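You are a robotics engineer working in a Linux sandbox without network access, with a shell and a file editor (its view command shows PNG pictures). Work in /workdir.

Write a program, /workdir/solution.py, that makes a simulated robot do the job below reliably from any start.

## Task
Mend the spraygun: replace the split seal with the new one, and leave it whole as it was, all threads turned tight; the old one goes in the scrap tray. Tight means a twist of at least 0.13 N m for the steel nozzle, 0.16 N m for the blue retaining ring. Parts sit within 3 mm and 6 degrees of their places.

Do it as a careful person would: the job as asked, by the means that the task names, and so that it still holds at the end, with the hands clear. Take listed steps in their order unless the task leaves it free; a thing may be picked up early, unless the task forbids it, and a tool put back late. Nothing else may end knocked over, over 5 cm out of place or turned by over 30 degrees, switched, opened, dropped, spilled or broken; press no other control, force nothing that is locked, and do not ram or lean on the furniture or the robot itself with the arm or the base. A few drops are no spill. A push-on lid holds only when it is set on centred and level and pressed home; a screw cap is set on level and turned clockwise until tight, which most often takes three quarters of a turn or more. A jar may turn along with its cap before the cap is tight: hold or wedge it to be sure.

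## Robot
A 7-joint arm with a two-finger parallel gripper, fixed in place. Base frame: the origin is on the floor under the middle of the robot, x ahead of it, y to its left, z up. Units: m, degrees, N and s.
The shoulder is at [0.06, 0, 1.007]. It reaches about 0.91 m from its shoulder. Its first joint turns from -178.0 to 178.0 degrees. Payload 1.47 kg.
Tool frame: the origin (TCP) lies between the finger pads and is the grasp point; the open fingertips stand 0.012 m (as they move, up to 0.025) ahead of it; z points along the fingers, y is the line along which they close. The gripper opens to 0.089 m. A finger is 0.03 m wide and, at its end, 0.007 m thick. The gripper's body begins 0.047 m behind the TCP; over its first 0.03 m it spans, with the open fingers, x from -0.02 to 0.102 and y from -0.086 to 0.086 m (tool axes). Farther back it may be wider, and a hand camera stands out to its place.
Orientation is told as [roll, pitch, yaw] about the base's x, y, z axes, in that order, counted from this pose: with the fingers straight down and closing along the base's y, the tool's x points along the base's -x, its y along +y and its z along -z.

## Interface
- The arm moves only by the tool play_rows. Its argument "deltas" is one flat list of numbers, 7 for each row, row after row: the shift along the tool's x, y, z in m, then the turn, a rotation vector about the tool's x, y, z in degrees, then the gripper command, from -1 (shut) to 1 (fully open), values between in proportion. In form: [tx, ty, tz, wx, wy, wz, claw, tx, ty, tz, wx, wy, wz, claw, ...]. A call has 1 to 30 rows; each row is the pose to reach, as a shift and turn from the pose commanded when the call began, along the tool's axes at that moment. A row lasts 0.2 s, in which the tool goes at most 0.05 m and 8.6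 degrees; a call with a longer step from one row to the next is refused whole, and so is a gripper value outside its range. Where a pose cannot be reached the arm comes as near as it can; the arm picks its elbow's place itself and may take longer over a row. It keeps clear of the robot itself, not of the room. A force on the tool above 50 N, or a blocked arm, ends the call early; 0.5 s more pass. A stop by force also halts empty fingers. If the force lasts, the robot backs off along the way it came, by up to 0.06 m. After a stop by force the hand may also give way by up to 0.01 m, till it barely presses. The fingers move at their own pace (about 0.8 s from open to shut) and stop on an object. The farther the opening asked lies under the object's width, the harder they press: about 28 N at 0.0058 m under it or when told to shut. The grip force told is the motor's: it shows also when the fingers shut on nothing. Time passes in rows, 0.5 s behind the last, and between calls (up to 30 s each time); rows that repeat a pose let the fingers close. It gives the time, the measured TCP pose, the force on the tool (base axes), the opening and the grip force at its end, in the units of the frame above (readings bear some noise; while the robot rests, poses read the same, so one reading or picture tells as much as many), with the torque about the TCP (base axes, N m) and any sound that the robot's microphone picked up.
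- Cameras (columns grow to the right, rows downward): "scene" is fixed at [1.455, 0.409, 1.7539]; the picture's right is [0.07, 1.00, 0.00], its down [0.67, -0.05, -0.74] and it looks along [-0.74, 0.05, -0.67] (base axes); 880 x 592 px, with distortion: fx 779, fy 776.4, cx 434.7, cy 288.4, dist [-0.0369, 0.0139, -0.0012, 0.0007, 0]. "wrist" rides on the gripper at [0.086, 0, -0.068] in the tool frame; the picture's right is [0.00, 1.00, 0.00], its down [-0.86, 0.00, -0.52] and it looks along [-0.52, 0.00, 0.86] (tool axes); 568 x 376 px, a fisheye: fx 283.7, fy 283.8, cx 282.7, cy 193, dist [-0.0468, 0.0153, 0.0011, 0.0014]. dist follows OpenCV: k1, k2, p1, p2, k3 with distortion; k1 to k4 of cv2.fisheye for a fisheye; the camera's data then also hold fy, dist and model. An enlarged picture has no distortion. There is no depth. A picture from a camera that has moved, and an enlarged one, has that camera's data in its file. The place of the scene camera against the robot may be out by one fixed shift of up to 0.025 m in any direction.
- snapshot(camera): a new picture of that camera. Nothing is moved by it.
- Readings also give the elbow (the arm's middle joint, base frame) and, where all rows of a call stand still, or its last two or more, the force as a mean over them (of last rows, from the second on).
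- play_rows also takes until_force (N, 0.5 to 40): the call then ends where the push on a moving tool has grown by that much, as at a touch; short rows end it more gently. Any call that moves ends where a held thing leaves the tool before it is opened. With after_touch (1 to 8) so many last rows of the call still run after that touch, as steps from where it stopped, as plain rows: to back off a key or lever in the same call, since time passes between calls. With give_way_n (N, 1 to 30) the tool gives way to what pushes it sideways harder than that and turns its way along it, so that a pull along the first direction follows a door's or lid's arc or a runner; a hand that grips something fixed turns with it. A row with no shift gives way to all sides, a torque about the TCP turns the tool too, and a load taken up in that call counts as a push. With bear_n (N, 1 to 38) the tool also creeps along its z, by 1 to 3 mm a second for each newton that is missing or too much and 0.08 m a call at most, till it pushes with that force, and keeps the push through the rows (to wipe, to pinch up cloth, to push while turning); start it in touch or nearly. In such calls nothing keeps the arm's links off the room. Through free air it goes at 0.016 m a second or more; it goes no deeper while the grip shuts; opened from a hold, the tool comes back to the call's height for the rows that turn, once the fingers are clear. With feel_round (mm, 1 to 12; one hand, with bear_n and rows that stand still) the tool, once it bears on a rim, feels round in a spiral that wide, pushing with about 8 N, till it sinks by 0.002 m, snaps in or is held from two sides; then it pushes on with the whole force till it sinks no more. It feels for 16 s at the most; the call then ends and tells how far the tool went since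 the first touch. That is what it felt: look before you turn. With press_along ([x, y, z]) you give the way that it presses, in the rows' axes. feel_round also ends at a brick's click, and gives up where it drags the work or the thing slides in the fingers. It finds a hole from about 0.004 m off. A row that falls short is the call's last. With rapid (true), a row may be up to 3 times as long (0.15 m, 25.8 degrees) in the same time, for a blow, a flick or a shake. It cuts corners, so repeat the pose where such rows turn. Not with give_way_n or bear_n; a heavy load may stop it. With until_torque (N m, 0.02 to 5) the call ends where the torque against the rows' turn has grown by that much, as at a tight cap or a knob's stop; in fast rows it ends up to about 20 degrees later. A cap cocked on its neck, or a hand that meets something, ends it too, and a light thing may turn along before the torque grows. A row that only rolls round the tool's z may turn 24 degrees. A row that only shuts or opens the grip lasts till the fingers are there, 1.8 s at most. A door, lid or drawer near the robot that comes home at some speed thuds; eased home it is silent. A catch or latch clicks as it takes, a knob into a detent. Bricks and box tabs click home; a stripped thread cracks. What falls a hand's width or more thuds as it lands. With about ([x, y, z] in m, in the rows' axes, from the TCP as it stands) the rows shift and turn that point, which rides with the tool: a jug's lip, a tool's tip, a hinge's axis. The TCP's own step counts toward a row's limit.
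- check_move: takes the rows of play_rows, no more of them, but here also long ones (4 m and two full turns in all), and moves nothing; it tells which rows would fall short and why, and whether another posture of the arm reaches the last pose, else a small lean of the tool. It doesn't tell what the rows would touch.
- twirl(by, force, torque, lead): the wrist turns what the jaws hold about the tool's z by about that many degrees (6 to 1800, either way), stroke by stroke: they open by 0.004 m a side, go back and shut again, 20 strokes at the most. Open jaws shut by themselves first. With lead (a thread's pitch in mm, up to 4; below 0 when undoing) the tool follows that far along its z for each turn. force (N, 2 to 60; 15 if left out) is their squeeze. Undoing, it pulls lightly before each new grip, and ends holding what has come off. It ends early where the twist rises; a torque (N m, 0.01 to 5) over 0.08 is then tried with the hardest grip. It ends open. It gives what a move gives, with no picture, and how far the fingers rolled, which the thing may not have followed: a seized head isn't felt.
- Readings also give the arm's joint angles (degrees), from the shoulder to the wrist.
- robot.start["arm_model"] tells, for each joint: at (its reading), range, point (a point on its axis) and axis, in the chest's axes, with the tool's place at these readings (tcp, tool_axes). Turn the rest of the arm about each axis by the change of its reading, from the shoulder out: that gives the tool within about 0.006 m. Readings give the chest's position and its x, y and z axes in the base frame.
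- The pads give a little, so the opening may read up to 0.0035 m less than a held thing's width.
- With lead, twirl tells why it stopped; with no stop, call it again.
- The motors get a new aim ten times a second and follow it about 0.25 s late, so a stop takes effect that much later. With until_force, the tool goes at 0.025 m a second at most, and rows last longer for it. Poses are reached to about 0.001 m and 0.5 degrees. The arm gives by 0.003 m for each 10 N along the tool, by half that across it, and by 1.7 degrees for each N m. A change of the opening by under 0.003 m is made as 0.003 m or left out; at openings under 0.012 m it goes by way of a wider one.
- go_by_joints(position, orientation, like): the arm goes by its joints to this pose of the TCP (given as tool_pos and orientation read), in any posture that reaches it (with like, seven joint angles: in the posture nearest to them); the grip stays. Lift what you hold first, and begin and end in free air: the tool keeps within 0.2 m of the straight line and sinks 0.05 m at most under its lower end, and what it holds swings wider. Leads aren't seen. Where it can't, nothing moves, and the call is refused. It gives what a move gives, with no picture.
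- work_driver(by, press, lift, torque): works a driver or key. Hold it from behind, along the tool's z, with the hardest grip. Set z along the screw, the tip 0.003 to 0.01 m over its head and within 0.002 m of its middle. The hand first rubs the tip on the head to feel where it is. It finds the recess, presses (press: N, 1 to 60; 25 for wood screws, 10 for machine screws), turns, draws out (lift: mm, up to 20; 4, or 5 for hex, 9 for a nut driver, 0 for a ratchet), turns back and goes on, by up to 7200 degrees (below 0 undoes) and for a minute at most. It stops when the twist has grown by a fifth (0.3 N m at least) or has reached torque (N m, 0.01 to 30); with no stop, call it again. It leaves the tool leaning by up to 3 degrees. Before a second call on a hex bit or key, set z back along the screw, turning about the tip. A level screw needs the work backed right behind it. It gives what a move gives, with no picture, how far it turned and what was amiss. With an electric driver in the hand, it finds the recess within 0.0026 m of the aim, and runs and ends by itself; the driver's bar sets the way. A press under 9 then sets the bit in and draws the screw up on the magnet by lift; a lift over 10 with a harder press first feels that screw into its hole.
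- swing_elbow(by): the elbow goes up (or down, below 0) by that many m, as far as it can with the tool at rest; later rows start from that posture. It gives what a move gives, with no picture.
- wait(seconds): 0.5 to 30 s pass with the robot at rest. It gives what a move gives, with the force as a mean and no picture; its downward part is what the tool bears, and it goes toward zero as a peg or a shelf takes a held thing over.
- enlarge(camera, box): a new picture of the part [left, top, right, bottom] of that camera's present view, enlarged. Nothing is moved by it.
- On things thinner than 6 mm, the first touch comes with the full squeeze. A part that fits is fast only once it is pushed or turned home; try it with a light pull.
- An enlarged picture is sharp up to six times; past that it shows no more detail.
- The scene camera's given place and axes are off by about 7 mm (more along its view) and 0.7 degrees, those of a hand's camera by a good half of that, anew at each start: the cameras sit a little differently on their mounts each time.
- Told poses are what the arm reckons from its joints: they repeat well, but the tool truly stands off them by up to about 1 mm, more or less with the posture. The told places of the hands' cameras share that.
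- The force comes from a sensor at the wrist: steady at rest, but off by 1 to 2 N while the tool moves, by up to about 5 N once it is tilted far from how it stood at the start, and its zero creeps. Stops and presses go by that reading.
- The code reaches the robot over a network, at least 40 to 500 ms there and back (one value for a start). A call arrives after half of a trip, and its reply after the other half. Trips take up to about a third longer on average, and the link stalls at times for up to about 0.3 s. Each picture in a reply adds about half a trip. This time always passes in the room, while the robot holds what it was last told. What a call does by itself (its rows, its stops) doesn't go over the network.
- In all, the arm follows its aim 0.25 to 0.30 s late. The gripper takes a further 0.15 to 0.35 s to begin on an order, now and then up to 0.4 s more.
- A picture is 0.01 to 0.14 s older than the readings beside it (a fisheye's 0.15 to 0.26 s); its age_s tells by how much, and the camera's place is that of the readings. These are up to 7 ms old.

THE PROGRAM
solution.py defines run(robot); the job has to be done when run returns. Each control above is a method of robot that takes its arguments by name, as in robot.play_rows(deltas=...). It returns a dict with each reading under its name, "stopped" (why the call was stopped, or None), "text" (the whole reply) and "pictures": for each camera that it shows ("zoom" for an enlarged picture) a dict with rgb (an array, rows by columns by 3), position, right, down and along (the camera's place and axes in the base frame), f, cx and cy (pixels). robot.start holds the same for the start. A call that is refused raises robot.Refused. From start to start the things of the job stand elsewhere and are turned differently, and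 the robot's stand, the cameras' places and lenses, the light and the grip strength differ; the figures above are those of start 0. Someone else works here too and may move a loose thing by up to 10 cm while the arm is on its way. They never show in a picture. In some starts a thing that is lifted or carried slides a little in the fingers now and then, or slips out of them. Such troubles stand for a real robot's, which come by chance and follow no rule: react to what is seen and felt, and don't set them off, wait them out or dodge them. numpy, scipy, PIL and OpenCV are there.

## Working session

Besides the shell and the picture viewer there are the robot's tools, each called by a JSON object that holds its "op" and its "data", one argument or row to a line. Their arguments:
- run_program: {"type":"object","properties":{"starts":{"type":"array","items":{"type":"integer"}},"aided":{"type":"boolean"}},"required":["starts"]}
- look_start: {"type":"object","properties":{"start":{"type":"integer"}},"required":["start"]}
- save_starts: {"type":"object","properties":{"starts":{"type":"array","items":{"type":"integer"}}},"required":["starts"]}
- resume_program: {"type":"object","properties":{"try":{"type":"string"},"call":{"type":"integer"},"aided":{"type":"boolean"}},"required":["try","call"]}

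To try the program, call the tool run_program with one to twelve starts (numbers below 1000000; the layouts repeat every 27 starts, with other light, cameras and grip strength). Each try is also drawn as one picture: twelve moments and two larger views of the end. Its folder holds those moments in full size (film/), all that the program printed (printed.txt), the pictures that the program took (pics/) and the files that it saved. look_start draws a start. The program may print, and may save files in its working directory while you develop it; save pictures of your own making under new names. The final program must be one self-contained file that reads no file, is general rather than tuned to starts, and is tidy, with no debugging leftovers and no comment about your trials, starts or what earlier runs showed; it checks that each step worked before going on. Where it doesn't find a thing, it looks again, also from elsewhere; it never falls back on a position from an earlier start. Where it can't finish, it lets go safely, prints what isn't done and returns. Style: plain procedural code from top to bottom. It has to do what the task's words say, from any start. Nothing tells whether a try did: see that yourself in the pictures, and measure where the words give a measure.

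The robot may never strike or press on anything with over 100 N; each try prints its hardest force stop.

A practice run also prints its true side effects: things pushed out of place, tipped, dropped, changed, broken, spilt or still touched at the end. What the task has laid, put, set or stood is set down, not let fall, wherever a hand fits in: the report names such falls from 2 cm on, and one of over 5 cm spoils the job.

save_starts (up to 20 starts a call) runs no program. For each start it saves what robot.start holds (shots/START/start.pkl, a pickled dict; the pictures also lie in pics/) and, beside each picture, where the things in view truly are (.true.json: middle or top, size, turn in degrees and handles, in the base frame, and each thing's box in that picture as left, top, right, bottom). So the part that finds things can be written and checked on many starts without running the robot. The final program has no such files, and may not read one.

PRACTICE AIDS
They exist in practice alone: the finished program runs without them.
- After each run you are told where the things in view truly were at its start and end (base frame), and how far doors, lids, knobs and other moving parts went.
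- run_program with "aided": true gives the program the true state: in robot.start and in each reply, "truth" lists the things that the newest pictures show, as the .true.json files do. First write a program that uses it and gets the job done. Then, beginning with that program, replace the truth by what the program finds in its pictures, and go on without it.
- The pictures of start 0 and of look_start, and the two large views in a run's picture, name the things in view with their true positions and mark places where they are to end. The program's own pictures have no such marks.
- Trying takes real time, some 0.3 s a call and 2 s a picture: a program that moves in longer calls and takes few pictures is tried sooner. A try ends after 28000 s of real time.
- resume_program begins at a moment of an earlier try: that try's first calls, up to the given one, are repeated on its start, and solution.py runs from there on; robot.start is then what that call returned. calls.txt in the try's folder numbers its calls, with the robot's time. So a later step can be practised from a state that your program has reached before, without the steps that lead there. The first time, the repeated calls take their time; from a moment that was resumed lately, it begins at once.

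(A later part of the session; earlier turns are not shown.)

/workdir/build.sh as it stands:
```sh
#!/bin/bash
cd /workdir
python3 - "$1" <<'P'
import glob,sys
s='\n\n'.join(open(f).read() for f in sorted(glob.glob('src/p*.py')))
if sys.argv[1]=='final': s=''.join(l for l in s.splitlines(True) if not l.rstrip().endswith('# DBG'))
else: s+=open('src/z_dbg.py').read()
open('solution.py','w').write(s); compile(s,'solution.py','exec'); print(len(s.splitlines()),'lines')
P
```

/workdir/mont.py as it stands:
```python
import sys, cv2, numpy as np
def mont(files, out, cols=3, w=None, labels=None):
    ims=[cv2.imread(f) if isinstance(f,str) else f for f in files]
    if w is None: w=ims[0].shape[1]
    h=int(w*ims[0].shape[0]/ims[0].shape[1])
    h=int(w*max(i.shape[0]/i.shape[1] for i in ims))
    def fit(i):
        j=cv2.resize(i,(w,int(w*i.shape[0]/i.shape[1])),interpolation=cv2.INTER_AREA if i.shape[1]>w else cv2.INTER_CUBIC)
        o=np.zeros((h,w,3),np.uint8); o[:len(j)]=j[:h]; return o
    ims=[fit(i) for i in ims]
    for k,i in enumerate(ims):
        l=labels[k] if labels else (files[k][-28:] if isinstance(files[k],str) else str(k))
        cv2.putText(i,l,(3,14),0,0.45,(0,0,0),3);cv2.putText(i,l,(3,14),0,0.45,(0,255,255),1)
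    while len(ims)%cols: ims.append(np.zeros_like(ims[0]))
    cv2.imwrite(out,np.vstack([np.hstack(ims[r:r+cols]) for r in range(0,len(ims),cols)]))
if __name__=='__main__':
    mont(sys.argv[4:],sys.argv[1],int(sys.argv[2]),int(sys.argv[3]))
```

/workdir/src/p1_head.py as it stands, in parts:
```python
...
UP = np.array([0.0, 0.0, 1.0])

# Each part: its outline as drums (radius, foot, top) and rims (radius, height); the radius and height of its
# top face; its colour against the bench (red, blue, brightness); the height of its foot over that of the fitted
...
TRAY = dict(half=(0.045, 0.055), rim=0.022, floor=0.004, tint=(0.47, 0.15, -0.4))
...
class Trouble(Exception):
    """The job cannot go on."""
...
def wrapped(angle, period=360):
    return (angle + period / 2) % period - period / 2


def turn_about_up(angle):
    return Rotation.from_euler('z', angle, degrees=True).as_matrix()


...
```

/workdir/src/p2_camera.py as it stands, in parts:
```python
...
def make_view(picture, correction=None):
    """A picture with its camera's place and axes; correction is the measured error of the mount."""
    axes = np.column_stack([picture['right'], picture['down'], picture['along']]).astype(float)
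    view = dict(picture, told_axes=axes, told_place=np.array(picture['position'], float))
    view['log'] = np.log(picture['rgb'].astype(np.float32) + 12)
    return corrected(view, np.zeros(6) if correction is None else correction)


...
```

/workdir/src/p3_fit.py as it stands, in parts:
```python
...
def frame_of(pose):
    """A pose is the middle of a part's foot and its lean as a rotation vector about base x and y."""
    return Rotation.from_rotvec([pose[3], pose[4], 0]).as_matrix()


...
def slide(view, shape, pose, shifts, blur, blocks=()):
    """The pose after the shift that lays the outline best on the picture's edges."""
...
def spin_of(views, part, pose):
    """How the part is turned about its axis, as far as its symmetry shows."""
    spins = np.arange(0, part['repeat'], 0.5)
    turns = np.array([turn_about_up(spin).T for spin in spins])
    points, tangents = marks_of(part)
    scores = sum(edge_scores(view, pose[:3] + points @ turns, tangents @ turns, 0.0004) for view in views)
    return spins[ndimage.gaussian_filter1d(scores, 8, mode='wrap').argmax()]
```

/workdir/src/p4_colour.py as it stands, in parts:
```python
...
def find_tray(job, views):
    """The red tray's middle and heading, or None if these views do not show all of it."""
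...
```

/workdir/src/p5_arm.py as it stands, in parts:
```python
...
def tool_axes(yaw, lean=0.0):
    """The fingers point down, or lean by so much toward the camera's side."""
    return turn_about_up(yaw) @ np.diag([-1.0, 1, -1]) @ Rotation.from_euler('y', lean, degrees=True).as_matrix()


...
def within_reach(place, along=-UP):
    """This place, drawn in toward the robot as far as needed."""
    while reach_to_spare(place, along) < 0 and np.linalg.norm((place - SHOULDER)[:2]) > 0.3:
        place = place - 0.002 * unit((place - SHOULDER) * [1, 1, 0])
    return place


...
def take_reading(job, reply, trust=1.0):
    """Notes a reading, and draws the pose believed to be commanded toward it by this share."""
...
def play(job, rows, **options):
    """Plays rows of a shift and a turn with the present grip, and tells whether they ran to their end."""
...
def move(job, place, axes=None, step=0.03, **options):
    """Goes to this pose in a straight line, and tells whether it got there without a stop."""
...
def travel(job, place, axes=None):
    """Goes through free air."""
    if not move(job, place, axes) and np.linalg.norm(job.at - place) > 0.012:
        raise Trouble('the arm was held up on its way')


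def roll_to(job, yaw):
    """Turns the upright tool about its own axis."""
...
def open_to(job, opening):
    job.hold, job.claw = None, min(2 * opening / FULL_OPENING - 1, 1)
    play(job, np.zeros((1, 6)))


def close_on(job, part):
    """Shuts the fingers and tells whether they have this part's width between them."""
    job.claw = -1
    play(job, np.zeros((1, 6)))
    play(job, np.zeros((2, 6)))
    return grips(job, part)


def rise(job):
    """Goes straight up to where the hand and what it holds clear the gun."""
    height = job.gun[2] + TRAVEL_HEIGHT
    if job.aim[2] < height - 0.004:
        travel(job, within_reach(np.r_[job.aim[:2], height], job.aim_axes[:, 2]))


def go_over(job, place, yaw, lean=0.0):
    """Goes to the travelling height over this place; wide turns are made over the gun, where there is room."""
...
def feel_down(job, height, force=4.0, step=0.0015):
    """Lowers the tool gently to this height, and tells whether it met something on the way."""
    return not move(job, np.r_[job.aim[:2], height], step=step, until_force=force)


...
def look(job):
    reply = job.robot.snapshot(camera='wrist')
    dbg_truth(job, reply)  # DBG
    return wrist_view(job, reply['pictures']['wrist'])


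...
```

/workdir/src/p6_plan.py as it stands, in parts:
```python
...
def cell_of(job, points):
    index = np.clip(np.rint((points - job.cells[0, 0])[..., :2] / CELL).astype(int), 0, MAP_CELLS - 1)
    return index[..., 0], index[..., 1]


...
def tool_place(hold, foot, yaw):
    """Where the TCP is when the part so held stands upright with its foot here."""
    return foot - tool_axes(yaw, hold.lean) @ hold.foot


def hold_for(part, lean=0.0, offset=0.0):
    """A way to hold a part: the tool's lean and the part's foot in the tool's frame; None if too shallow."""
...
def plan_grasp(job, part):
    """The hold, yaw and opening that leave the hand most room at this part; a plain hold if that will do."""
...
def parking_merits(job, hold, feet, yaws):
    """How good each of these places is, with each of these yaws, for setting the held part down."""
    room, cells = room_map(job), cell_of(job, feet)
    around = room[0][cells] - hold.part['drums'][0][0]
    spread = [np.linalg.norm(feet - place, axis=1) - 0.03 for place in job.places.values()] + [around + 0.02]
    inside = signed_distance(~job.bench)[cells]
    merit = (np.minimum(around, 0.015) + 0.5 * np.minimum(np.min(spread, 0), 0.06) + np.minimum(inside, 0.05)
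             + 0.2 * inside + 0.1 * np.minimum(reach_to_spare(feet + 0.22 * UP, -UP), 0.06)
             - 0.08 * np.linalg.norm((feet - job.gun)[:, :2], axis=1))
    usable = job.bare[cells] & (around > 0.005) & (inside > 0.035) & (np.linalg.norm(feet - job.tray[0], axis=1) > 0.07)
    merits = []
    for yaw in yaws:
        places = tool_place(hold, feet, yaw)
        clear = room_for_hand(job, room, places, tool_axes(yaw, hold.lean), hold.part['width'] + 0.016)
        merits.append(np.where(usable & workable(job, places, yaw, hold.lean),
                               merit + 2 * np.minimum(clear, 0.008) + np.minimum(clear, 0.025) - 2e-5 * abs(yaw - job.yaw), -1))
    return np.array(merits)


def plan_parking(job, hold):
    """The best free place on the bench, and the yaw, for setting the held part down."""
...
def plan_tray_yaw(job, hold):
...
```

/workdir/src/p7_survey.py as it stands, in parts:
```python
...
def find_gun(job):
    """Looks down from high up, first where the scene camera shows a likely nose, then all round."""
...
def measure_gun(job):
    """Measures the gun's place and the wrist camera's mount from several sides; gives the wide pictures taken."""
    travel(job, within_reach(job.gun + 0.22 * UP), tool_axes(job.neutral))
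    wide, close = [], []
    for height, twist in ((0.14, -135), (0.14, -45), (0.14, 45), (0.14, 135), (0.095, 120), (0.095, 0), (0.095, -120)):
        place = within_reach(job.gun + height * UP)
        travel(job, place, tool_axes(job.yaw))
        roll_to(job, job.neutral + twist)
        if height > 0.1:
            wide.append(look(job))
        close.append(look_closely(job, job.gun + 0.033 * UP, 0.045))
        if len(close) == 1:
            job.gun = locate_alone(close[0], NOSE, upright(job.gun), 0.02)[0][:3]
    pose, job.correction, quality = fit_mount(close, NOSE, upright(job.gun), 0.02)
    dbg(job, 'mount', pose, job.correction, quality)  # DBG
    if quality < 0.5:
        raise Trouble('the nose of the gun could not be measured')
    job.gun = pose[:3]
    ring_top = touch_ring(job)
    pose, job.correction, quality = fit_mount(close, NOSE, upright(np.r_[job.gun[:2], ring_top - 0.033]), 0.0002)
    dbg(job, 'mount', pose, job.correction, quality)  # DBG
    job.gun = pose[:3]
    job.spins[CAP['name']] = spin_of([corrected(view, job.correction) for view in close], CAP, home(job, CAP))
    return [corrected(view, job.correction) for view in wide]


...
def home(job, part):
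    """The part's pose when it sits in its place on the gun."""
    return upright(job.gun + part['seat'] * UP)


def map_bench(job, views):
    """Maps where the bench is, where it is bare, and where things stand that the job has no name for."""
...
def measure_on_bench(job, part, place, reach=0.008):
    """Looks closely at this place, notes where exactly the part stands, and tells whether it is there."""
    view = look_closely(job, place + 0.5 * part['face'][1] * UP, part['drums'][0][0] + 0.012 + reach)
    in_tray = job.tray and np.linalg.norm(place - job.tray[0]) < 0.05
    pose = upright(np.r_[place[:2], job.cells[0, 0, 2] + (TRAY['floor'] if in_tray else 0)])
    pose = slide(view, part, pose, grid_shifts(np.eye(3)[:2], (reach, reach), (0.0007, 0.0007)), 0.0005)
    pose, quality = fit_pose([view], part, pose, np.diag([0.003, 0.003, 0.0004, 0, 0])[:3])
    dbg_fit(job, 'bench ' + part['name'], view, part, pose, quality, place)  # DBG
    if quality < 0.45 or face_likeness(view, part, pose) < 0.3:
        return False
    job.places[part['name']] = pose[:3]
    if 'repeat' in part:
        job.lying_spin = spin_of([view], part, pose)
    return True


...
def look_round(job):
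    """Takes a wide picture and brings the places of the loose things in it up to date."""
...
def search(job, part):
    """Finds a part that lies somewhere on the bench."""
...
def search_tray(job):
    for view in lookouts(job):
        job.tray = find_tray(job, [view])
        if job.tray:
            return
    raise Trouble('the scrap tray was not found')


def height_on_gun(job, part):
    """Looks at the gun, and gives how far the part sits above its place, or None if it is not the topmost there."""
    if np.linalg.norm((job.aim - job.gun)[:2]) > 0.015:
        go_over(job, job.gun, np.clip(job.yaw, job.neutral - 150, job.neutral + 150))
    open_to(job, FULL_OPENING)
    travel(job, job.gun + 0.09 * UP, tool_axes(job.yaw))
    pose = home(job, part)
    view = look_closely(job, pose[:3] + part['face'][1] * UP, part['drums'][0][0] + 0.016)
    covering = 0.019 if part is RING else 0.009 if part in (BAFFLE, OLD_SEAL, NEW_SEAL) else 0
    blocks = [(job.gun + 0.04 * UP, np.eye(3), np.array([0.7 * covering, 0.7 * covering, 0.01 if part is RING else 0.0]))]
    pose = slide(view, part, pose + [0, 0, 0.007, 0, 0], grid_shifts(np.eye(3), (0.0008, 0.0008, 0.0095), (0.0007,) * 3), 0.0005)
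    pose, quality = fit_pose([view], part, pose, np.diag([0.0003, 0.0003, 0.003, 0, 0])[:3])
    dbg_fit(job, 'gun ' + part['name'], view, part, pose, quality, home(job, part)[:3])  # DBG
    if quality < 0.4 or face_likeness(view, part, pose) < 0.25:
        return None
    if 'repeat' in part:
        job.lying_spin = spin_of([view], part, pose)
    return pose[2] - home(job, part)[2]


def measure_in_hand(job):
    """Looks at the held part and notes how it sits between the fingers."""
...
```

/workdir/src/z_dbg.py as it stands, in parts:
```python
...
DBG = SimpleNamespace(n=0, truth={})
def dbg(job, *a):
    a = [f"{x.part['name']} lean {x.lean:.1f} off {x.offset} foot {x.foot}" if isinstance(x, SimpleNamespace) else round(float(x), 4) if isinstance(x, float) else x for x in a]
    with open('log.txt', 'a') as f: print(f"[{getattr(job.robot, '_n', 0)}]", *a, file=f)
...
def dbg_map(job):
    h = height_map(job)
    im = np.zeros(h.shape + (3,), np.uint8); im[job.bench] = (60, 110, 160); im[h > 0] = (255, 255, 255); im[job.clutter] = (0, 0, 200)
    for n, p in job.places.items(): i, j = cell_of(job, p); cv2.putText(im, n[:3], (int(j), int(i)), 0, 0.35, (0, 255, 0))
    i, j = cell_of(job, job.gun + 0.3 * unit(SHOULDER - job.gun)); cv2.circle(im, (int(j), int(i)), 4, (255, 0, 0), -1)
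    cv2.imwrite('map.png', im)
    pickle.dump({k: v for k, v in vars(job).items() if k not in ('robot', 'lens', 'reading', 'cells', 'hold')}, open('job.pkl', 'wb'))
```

```bash
cd /workdir; ls runs/016_start27; cut -c1-230 runs/016_start27/log.txt; grep -v '  \. ' runs/016_start35/log.txt | cut -c1-200;  python3 mont.py v/a.png 3 500 runs/016_start*/map.png runs/016_start*/fit*.jpg
```

```text
calls.txt
film
film.png
fit_005_nose.jpg
fit_041_bench_new_seal.jpg
job.pkl
log.txt
map.png
pics
printed.txt
solution.py
[1]   . begin t=0.0 p=[0.2197, 0.3604, 1.1118] o=[0.0, 0.0, 0.1] F=[0.0, 0.0, 0.0] M=0.0 w=0.0888 g=0.1 j7=-114.6  
[1]       T new seal [0.486, 0.574, 0.744] -114.0 0 [0.74, 0.748]
[1]       T brass air cap [0.368, 0.594, 0.911] -45.0 0 [0.893, 0.929]
[1]       T blue retaining ring [0.368, 0.594, 0.883] -45.0 0 [0.867, 0.9]
[1]       T scrap tray [0.252, 0.492, 0.751] -77.0 0 [0.74, 0.762]
[2]   . find_gun t=3.7 p=[0.2267, 0.4179, 1.1764] o=[0.2, 0.1, -111.8] F=[0.0, -0.3, -0.1] M=0.0 w=0.0888 g=0.1 j7=0.0  
[3]   . travel<find_gun t=5.5 p=[0.2608, 0.5017, 1.1772] o=[-0.3, 24.8, -111.9] F=[-0.2, 0.1, -0.3] M=0.02 w=0.0888 g=0.1 j7=-1.0  
[5]       T steel nozzle [0.368, 0.594, 0.905] -45.0 0 [0.893, 0.916]
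[5] FIT nose [0.3703 0.5927 0.8732 0.     0.    ] d [-4.  -4.9 11.9] q 0.86 like 1.0 
[6]   . travel<measure_gun t=9.9 p=[0.3493, 0.5517, 1.0944] o=[-0.2, 0.0, -117.7] F=[0.2, 0.0, 0.1] M=0.0 w=0.0888 g=0.1 j7=1.6  
[7]   . travel<measure_gun t=11.8 p=[0.3687, 0.5888, 1.0122] o=[-0.1, 0.0, -117.7] F=[0.1, 0.1, 0.1] M=0.0 w=0.0888 g=0.0 j7=1.7  
[8]   . roll_to<measure_gun t=14.1 p=[0.3682, 0.5888, 1.0135] o=[0.1, 0.0, 107.3] F=[-0.2, -0.1, 0.2] M=0.0 w=0.0888 g=0.0 j7=132.2  
[11]   . travel<measure_gun t=17.2 p=[0.3652, 0.5898, 1.0116] o=[0.2, 0.1, 107.4] F=[0.3, 0.2, 0.1] M=0.01 w=0.0888 g=0.0 j7=132.3  
[12]   . roll_to<measure_gun t=19.2 p=[0.365, 0.5895, 1.0121] o=[-0.1, 0.4, -162.4] F=[0.1, 0.0, 0.0] M=0.01 w=0.0888 g=0.0 j7=45.7  
[15]   . travel<measure_gun t=21.0 p=[0.3653, 0.5899, 1.0121] o=[0.3, 0.1, -162.5] F=[-0.1, 0.0, 0.0] M=0.0 w=0.0888 g=0.1 j7=45.8  
[16]   . roll_to<measure_gun t=22.9 p=[0.3654, 0.59, 1.0121] o=[0.1, -0.2, -72.6] F=[0.1, -0.1, 0.1] M=0.01 w=0.0888 g=0.1 j7=-40.9  
[19]   . travel<measure_gun t=24.7 p=[0.3653, 0.5901, 1.0121] o=[0.1, -0.2, -72.7] F=[0.1, 0.0, 0.1] M=0.01 w=0.0888 g=0.1 j7=-40.8  
[20]   . roll_to<measure_gun t=26.6 p=[0.3645, 0.5901, 1.0127] o=[0.0, 0.1, 17.4] F=[-0.3, 0.0, 0.1] M=0.0 w=0.0888 g=0.1 j7=-127.8  
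[23]   . travel<measure_gun t=28.7 p=[0.3657, 0.5909, 0.9674] o=[0.0, 0.1, 17.3] F=[0.1, 0.0, 0.2] M=0.01 w=0.0888 g=0.1 j7=-126.3  
[24]   . roll_to<measure_gun t=29.8 p=[0.3663, 0.5918, 0.9683] o=[0.0, 0.1, 2.2] F=[0.0, -0.1, 0.1] M=0.0 w=0.0888 g=0.0 j7=-112.0  
[26]   . travel<measure_gun t=31.3 p=[0.3662, 0.5915, 0.9669] o=[-0.1, 0.1, 2.3] F=[0.2, 0.1, 0.1] M=0.0 w=0.0888 g=0.0 j7=-112.0  
[27]   . roll_to<measure_gun t=33.4 p=[0.3657, 0.592, 0.9678] o=[-0.2, 0.0, -117.8] F=[-0.1, 0.2, 0.2] M=0.01 w=0.0888 g=0.0 j7=1.6  
[29]   . travel<measure_gun t=34.9 p=[0.3659, 0.5919, 0.9675] o=[-0.2, 0.0, -117.6] F=[0.0, 0.1, 0.0] M=0.01 w=0.0888 g=0.1 j7=1.5  
[30]   . roll_to<measure_gun t=37.2 p=[0.3664, 0.5913, 0.9678] o=[-0.1, -0.1, 122.1] F=[0.2, 0.1, 0.1] M=0.01 w=0.0888 g=0.0 j7=116.3  
[31] mount [0.3678 0.594  0.867  0.     0.    ] [-0.003  -0.0007  0.0057  0.0034  0.0019  0.0024] 0.8653
[32]   . open_to<touch_ring<measure_gun t=42.7 p=[0.3662, 0.5913, 0.9674] o=[-0.1, -0.1, 122.3] F=[0.1, 0.0, 0.0] M=0.0 w=0.0391 g=0.1 j7=116.2  
[33]   . travel<touch_ring<measure_gun t=43.9 p=[0.3675, 0.5941, 0.9431] o=[0.0, -0.1, 122.3] F=[0.0, 0.1, -0.1] M=0.0 w=0.0391 g=0.0 j7=116.0  
[34]   . feel_down<touch_ring<measure_gun t=49.5 p=[0.3676, 0.5941, 0.924] o=[0.0, -0.1, 122.3] F=[-0.1, -0.1, 0.8] M=0.01 w=0.0391 g=0.2 j7=115.9 stopped in row 24: the force on the tool changed by as much as was ask 
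[35]   . travel<touch_ring<measure_gun t=50.6 p=[0.3677, 0.5941, 0.9282] o=[-0.1, -0.1, 122.3] F=[0.1, 0.1, 0.1] M=0.0 w=0.0391 g=0.0 j7=115.9  
[36]   . feel_down<touch_ring<measure_gun t=53.0 p=[0.3674, 0.5935, 0.924] o=[0.0, -0.1, 122.3] F=[-0.1, -0.3, 0.9] M=0.01 w=0.0391 g=0.7 j7=115.9 stopped in row 8: the force on the tool changed by as much as was aske 
[37]   . travel<touch_ring<measure_gun t=54.1 p=[0.3688, 0.5945, 0.928] o=[-0.1, -0.1, 122.3] F=[-0.1, -0.1, -0.1] M=0.0 w=0.0391 g=0.1 j7=115.9  
[37] mount [0.3678 0.594  0.8669 0.     0.    ] [-0.003  -0.0008  0.0058  0.0034  0.0019  0.0024] 0.8661
[37] gun [0.3678 0.594  0.8669] 315.0 {'air cap': np.float64(134.5)} (array([0.2558, 0.4956, 0.7399]), 102.9946174621582)
[38]   . travel<rise<search t=60.1 p=[0.3682, 0.5947, 0.975] o=[0.1, 0.1, 122.3] F=[-0.1, 0.1, 0.0] M=0.0 w=0.0391 g=0.0 j7=116.5  
[39]   . open_to<search t=61.9 p=[0.3682, 0.5947, 0.9748] o=[0.1, 0.1, 122.3] F=[0.0, -0.2, -0.2] M=0.0 w=0.0888 g=0.1 j7=116.5  
[41] FIT bench new seal [0.4863 0.5727 0.74   0.     0.    ] d [1.  1.1 0.1] q 0.99 like 1.0 [-0.6  -0.16  0.14]
[41] grasp 0.0039 new seal lean 8.0 off 0 foot [-0.0005  0.      0.0282] -140.1352 0.046
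[41] parking [0.4378 0.494  0.7399] -247.6352 0.152
[41] parking [0.3678 0.424  0.7399] -247.6352 0.1482
[41] parking [0.2278 0.594  0.7399] -227.6352 0.1485
[41] parking [0.4578 0.414  0.7399] -47.6352 0.1383
[41] grasp 0.0039 new seal lean 8.0 off 0 foot [-0.0005  0.      0.0282] -140.1352 0.046
[41] tray yaw -260.1352 0.0095
[1]       T new seal [0.068, 0.671, 0.744] 32.0 0 [0.74, 0.748]
[1]       T brass air cap [0.191, 0.629, 0.911] -45.0 0 [0.893, 0.929]
[1]       T steel nozzle [0.191, 0.629, 0.905] -45.0 0 [0.893, 0.916]
[1]       T blue retaining ring [0.191, 0.629, 0.883] -45.0 0 [0.867, 0.9]
[1]       T leaflet [0.347, 0.3, 0.873] -49.0 0 [0.74, 1.005]
[2]       T scrap tray [0.106, 0.519, 0.751] -29.0 0 [0.74, 0.762]
[5] FIT nose [0.1866 0.6281 0.8635 0.     0.    ] d [  0.6   0.1 -21.5] q 0.88 like 1.0 
[31] mount [0.1912 0.6289 0.8595 0.     0.    ] [ 0.0006 -0.0039  0.0026  0.001   0.0125 -0.0065] 0.8748
[37] mount [0.1912 0.6289 0.8662 0.     0.    ] [ 0.0008 -0.0004 -0.0032  0.0011  0.0112 -0.004 ] 0.8628
[37] gun [0.1912 0.6289 0.8662] 316.0 {'air cap': np.float64(135.5)} (array([0.111 , 0.5203, 0.7392]), 151.6992645263672)
[41] FIT bench new seal [0.0679 0.6687 0.7393 0.     0.    ] d [-0.8  2.3  0.1] q 0.74 like 0.84 [-0.68 -0.2   0.12]
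[41] grasp 0.0066 new seal lean 0.0 off 0 foot [0.     0.     0.0261] 18.6078 0.046
[41] parking [0.0212 0.5889 0.7392] -231.3922 0.1467
[41] parking [0.4312 0.5689 0.7392] -51.3922 0.1201
[41] parking [-0.0388  0.5789  0.7392] -171.3922 0.118
[41] parking [0.0112 0.5189 0.7392] -231.3922 0.1054
[41] grasp 0.0066 new seal lean 0.0 off 0 foot [0.     0.     0.0261] 18.6078 0.046
[41] tray yaw -198.8922 0.0085
```

View /workdir/v/a.png

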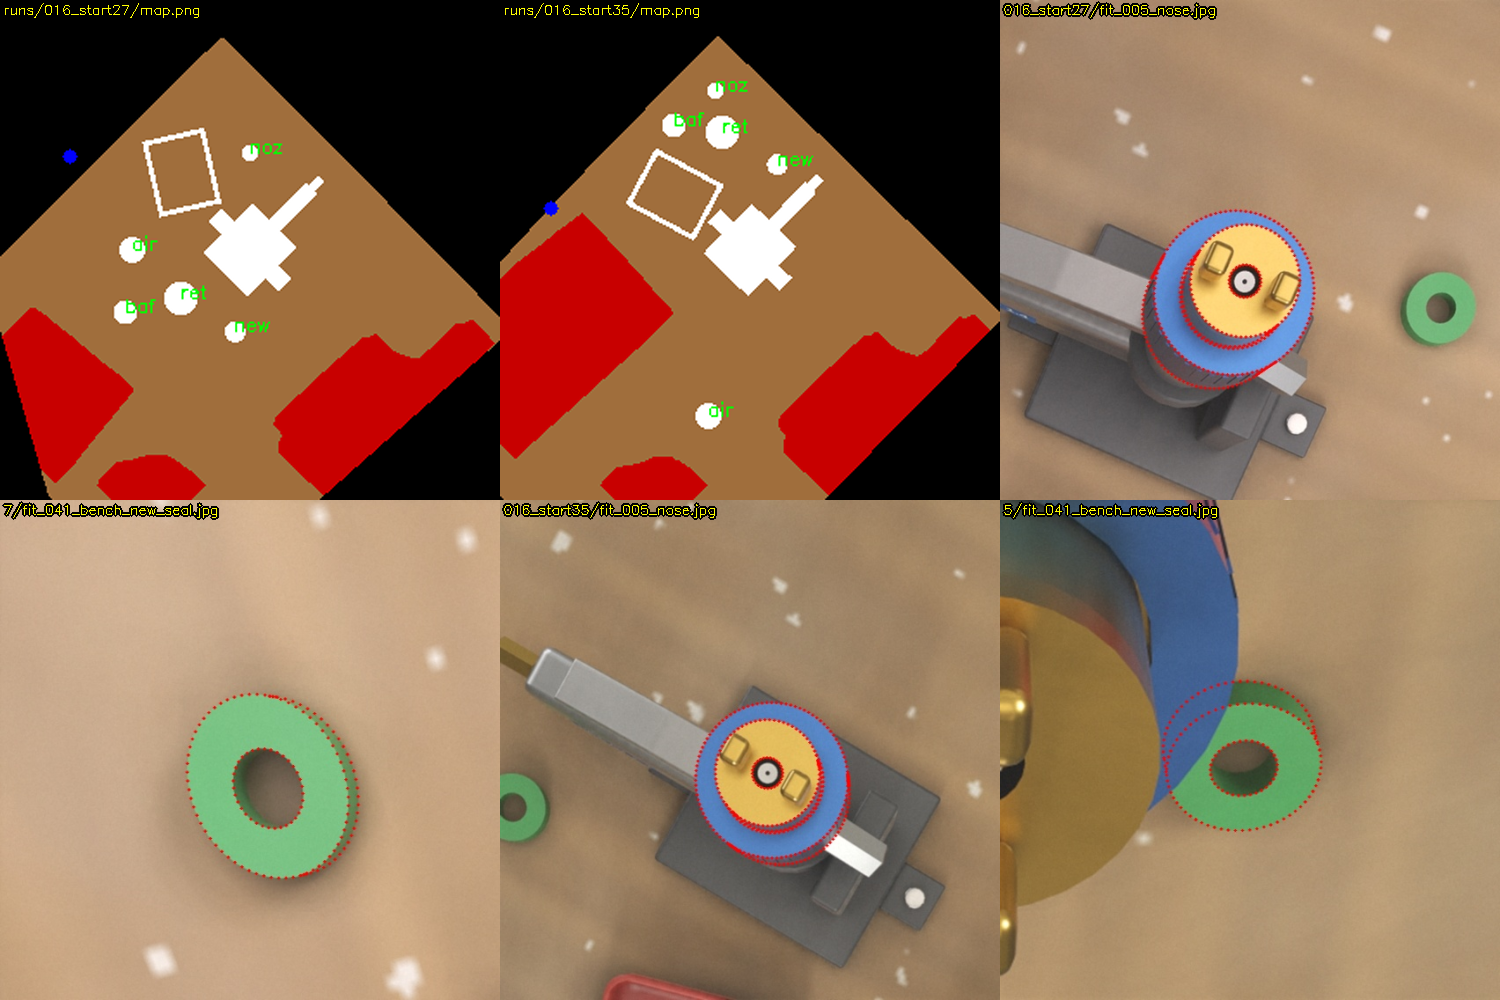

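```bash
cd /workdir; python3 - <<'E'
s=open('src/p1_head.py').read()
a=s.index('# Each part'); b=s.index('PARTS =')
s=s[:a]+'''# Each part has
#   drums (radius, foot, top) and rims (radius, height): its outline; face: a circle on its top face;
#   tint: its red, blue and brightness against the bench; width and hold: where the fingers take it;
#   seat: the height of its foot over that of the fitted ring; clear: how far over its seat it is free of the gun;
#   and a thread (pitch in mm, length, least twist in N m) or the angle after which its looks repeat.
RING = dict(name='retaining ring', drums=[(0.02455, 0, 0.033)], rims=[(0.0166, 0.033)], face=(0.0206, 0.033),
            tint=(-0.40, 0.45, -0.3), width=0.049, hold=(0.006, 0.033), seat=0.0, clear=0.065,
            pitch=1.5, thread=0.0052, least_twist=0.16)
CAP = dict(name='air cap', drums=[(0.019, 0, 0.003), (0.016, 0.003, 0.0242)], rims=[(0.00465, 0.0242)],
           face=(0.011, 0.0242), tint=(0.02, -0.32, 0.0), width=0.032, hold=(0.0075, 0.0242), seat=0.026, clear=0.026,
           repeat=180)
NOZZLE = dict(name='nozzle', drums=[(0.0115, 0, 0.013)], rims=[(0.0083, 0.013), (0.003, 0.023)], face=(0.0095, 0.013),
              tint=(-0.12, 0.16, 0.05), width=0.023, hold=(0.002, 0.013), seat=0.026, clear=0.012,
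              pitch=1.0, thread=0.003, least_twist=0.13)
BAFFLE = dict(name='baffle', drums=[(0.017, 0, 0.010)], rims=[(0.0065, 0.010)], face=(0.0145, 0.010),
              tint=(-0.13, 0.21, -0.55), width=0.034, hold=(0.0015, 0.010), seat=0.016, clear=0.022, repeat=45)
OLD_SEAL = dict(name='old seal', drums=[(0.015, 0, 0.008)], rims=[(0.0065, 0.008)], face=(0.011, 0.008),
                tint=(0.14, -0.08, -0.3), width=0.030, hold=(0.0013, 0.008), seat=0.008, clear=0.030)
NEW_SEAL = dict(OLD_SEAL, name='new seal', tint=(-0.53, -0.10, 0.05))
'''+s[b:]
open('src/p1_head.py','w').write(s)

s=open('src/p6_plan.py').read()
s=s.replace("""    usable = job.bare[cells] & (around > 0.005)""","""    way = job.gun + (feet - job.gun)[:, None] * np.linspace(0, 1, 12)[:, None]
    merit += np.minimum(room[(-1, *cell_of(job, way))].min(1) - 0.09, 0)
    usable = job.bare[cells] & (around > 0.005)""")
open('src/p6_plan.py','w').write(s)

s=open('src/p7_survey.py').read()
a=s.index("    covering = 0.019"); b=s.index("    pose = slide(view, part, pose + [0, 0, 0.007")
s=s[:a]+s[b:]
s=s.replace("job.lying_spin = spin_of","job.spins[part['name']] = spin_of")
s=s.replace("job.spins[CAP['name']] = spin_of([corrected","job.home_spins[CAP['name']] = spin_of([corrected")
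s+='''    if quality > 0.3:
        axis = frame_of(pose)[:, 2] @ job.axes
        hold.foot, hold.lean = (pose[:3] - job.at) @ job.axes, np.degrees(np.arctan2(axis[0], -axis[2]))
'''
open('src/p7_survey.py','w').write(s)
E
cat > src/p8_steps.py <<'E'
# ---------------------------------------------------------------- handling the parts

def pick_up(job, part):
    """Takes the part from the bench, wherever it is by now, and lifts it to the travelling height."""
    name = part['name']
    for _ in range(6):
        if name not in job.places:
            search(job, part)
        planned = job.places[name]
        hold, yaw, opening = plan_grasp(job, part)
        go_over(job, tool_place(hold, planned, yaw), yaw, hold.lean)
        open_to(job, opening)
        look_round(job)
        if not measure_on_bench(job, part, job.places[name]):
            del job.places[name]
            continue
        place = tool_place(hold, job.places[name], yaw)
        if np.linalg.norm(job.places[name] - planned) > 0.004:
            continue
        travel(job, place + 0.055 * UP)
        if not measure_on_bench(job, part, job.places[name]):
            del job.places[name]
            continue
        place = tool_place(hold, job.places[name], yaw)
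        travel(job, place + 0.04 * UP, tool_axes(yaw, hold.lean))
        feel_down(job, place[2], 5, 0.004)
        if job.at[2] < place[2] + 0.002 and close_on(job, part):
            del job.places[name]
            job.hold, job.yaw_of_grasp = hold, job.yaw
            if hold.offset:
                away = -np.sign(hold.offset) * tool_axes(yaw)[:, 0]
                move(job, job.aim + 0.003 * UP + 0.008 * away, step=0.003)
            rise(job)
            return
        open_to(job, opening)
    raise Trouble(f'the {name} could not be picked up')


def set_down(job, foot, yaw, slack):
    """Lowers the held part till it stands, lets go, and draws the fingers clear."""
    part = job.hold.part
    place = tool_place(job.hold, foot, yaw)
    travel(job, place + 0.015 * UP, tool_axes(yaw, job.hold.lean))
    if not feel_down(job, place[2] - 0.012, 3.5, 0.0012):
        raise Trouble(f"the {part['name']} found nothing to stand on")
    open_to(job, part['width'] + slack)
    travel(job, job.aim + 0.055 * UP)
    if not measure_on_bench(job, part, foot):
        search(job, part)


def park(job):
    """Sets the held part down on a place that is still free when seen from over it."""
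    foot, yaw, merit = plan_parking(job, job.hold)
    for _ in range(3):
        go_over(job, tool_place(job.hold, foot, yaw), yaw, job.hold.lean)
        look_round(job)
        if parking_merits(job, job.hold, foot[None], [yaw])[0, 0] > merit - 0.012:
            break
        foot, yaw, merit = plan_parking(job, job.hold)
    set_down(job, foot, yaw, 0.016)


def scrap(job):
    """Sets the held part down in the middle of the tray."""
    for _ in range(4):
        planned, yaw = job.tray[0], plan_tray_yaw(job, job.hold)
        go_over(job, within_reach(tool_place(job.hold, planned + 0.22 * UP, yaw)), yaw, job.hold.lean)
        job.tray = find_tray(job, [look(job)])
        if not job.tray:
            search_tray(job)
        if np.linalg.norm(job.tray[0] - planned) < 0.012:
            set_down(job, job.tray[0] + TRAY['floor'] * UP, yaw, 0.009)
            return
    raise Trouble('the scrap tray would not stay in one place')


def in_tray(job, part):
    away = (job.places[part['name']] - job.tray[0]) @ turn_about_up(job.tray[1])
    return (np.abs(away[:2]) < np.array(TRAY['half']) - 0.01).all()


def grip_on_gun(job, part, height):
    """Shuts the fingers, in line with the gun, on the part that sits so far above its place; tells whether it worked."""
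    open_to(job, part['width'] + 0.014)
    place = tool_place(hold_for(part), home(job, part)[:3] + height * UP, job.yaw)
    travel(job, np.r_[place[:2], np.clip(job.aim[2], place[2] + 0.002, place[2] + 0.03)], tool_axes(job.yaw))
    feel_down(job, place[2], 5, 0.004)
    return job.at[2] < place[2] + 0.002 and close_on(job, part)


def twirl(job, **options):
    """Turns what is between the fingers, and gives the reason for its stop, if it stopped."""
    reply = job.robot.twirl(**options)
    take_reading(job, reply)
    dbg(job, reply['text'][:400].replace('\n', ' | '))  # DBG
    return reply['stopped'] or ''


def take_off(job, part, height):
    """Takes the topmost part off the gun, unscrewing it if it has a thread, and tells whether it came."""
    if not grip_on_gun(job, part, height):
        return False
    if 'pitch' in part and 'come off' not in twirl(job, by=-1800, force=60, lead=-part['pitch']):
        return False
    job.hold = hold_for(part)
    if not move(job, job.aim + (part['clear'] - height) * UP, step=0.004, until_force=12):
        return False
    rise(job)
    return True


def remove(job, part):
    """Moves the topmost part of the gun to a free place on the bench, or the old seal to the tray."""
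    name = part['name']
    for attempt in range(8):
        try:
            height = None if name in job.places else height_on_gun(job, part)
            if height is not None:
                if 'repeat' in part:
                    job.home_spins.setdefault(name, job.spins[name])
                if not take_off(job, part, height if attempt else 0.0):
                    continue
            elif not attempt:
                raise Trouble(f'the {name} is not on the gun')
            else:
                pick_up(job, part)
            measure_in_hand(job)
            if part is OLD_SEAL:
                scrap(job)
            else:
                park(job)
            if part is not OLD_SEAL or in_tray(job, part):
                return
        except Slip:
            dbg(job, 'SLIP', name)  # DBG
    raise Trouble(f'the {name} could not be taken off and put aside')


def yaw_for_spin(job, part):
    """The tool's yaw at which the held part is turned as it was on the gun."""
    if 'repeat' not in part:
        return np.clip(job.yaw, job.neutral - 140, job.neutral + 140)
    yaw = job.yaw_of_grasp + wrapped(job.home_spins[part['name']] - job.spins[part['name']], part['repeat'])
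    while abs(yaw - job.neutral) > 150:
        yaw -= np.sign(yaw - job.neutral) * part['repeat']
    return yaw


def lower_onto_gun(job, part):
    """Puts the held part on the gun, feels it down to its seat or the start of its thread, and lets go."""
    yaw = yaw_for_spin(job, part)
    go_over(job, job.gun, yaw, job.hold.lean)
    measure_in_hand(job)
    seated = tool_place(job.hold, home(job, part)[:3], yaw)
    travel(job, seated + (part['clear'] + 0.003) * UP, tool_axes(yaw, job.hold.lean))
    travel(job, seated + part['clear'] * UP, tool_axes(yaw, job.hold.lean))
    feel_down(job, seated[2] - 0.004, 6, 0.0015)
    rest = seated[2] + part.get('thread', 0)
    dbg(job, 'LOWERED', part['name'], 1000 * (job.at - seated), 1000 * (job.at[2] - rest))  # DBG
    if job.at[2] > rest + 0.0015:
        play(job, np.zeros((5, 6)), bear_n=9, feel_round=2)
        dbg(job, 'FELT', part['name'], 1000 * (job.at - seated), 1000 * (job.at[2] - rest), job.reading['text'][:300])  # DBG
    open_to(job, part['width'] + 0.014)


def put_on(job, part):
    """Brings the part from the bench to the gun, and gives how far over its seat it then sits."""
    height = None
    for _ in range(6):
        try:
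            if height is None:
                pick_up(job, part)
            elif grip_on_gun(job, part, height):
                job.hold, job.yaw_of_grasp = hold_for(part), job.yaw
                move(job, job.aim + (part['clear'] - height) * UP, step=0.004, until_force=12)
            if job.hold:
                lower_onto_gun(job, part)
        except Slip:
            dbg(job, 'SLIP', part['name'])  # DBG
        height = height_on_gun(job, part)
        if height is not None and height < part.get('thread', 0) + 0.002 and turned_right(job, part, 2.5):
            return height
    raise Trouble(f"the {part['name']} could not be put in its place")


def turned_right(job, part, limit):
    name = part['name']
    return 'repeat' not in part or abs(wrapped(job.spins[name] - job.home_spins[name], part['repeat'])) < limit


def twist_felt(job, readings):
    """The mean of several readings of the torque about the gun's axis."""
    twists = []
    for _ in range(readings):
        take_reading(job, job.robot.wait(seconds=0.5), 0.0)
        twists.append(job.reading['moment'][2])
    return np.mean(twists)


def tighten(job, part, height):
    """Runs the part down its thread with a light grip, then turns it tight in small steps while feeling the twist."""
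    for _ in range(4):
        grip_on_gun(job, part, height)
        twirl(job, by=1800, force=10, lead=part['pitch'], torque=0.07)
        height = height_on_gun(job, part)
        if height < 0.0015:
            break
    roll_to(job, job.neutral + 90)
    grip_on_gun(job, part, 0)
    zero = twist_felt(job, 4)
    for step in [0.5, 0.5, 1, 1, 1, 2, 2] + [3] * 12:
        play(job, np.array([[0, 0, 0, 0, 0, step]] * 2))
        twist = job.reading['moment'][2] - zero
        if twist > 0.27:
            break
    dbg(job, 'TWIST', part['name'], twist_felt(job, 4) - zero)  # DBG
    open_to(job, part['width'] + 0.014)
    height_on_gun(job, part)


# ---------------------------------------------------------------- the job

def begin(robot):
    """What is known before the first move."""
    job = SimpleNamespace(robot=robot, aim=np.zeros(3), aim_axes=np.eye(3), neutral=0.0, claw=1.0, hold=None,
                          correction=np.zeros(6), gun=None, wood=None, tray=None, places={}, spins={}, home_spins={})
    take_reading(job, robot.start)
    lens = make_view(robot.start['pictures']['wrist'])
    job.lens = dict(lens, told_axes=job.axes.T @ lens['told_axes'], told_place=(lens['told_place'] - job.at) @ job.axes)
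    return job


def run(robot):
    job = begin(robot)
    find_gun(job)
    map_bench(job, measure_gun(job))
    dbg(job, 'gun', job.gun, job.heading, job.home_spins, job.tray)  # DBG
    search(job, NEW_SEAL)
    if not job.tray:
        search_tray(job)
    for part in (RING, CAP, NOZZLE, BAFFLE, OLD_SEAL):
        remove(job, part)
    dbg_map(job)  # DBG
    for part in (NEW_SEAL, BAFFLE, NOZZLE, CAP, RING):
        height = put_on(job, part)
        if 'pitch' in part:
            tighten(job, part, height)
    rise(job)
E
./build.sh
```

```text
1236 lines
```

{"op": "run_program", "data": {
  "starts": [30],
  "aided": true
}}

```text
start 30: the program ran to its end; ended at 900 s after 367 calls; force stops 0; side effects: none; picture: runs/017_start30/film.png
truly, at the start (base frame, m): new seal middle [0.046, 0.44, 0.744], turned 45.0 degrees; brass air cap middle [0.226, 0.523, 0.911], turned -45.0 degrees; blue retaining ring middle [0.226, 0.523, 0.883], turned -45.0 degrees; scrap tray top [0.269, 0.345, 0.744], turned -47.0 degrees; leaflet middle [0.524, 0.169, 0.873], turned -46.0 degrees
truly, at the end (base frame, m): brass air cap middle [0.226, 0.524, 0.911], turned -46.0 degrees; steel nozzle middle [0.226, 0.523, 0.905], turned -70.0 degrees; blue retaining ring middle [0.226, 0.523, 0.883], turned 51.0 degrees; split seal middle [0.268, 0.346, 0.748], turned 5.0 degrees; scrap tray top [0.269, 0.345, 0.744], turned -47.0 degrees; scrap tray middle [0.269, 0.345, 0.751], turned -47.0 degrees; folded white shorts middle [0.472, 0.766, 0.764], turned 136.0 degrees; folded white shorts middle [0.468, 0.781, 0.748], turned 134.0 degrees
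```

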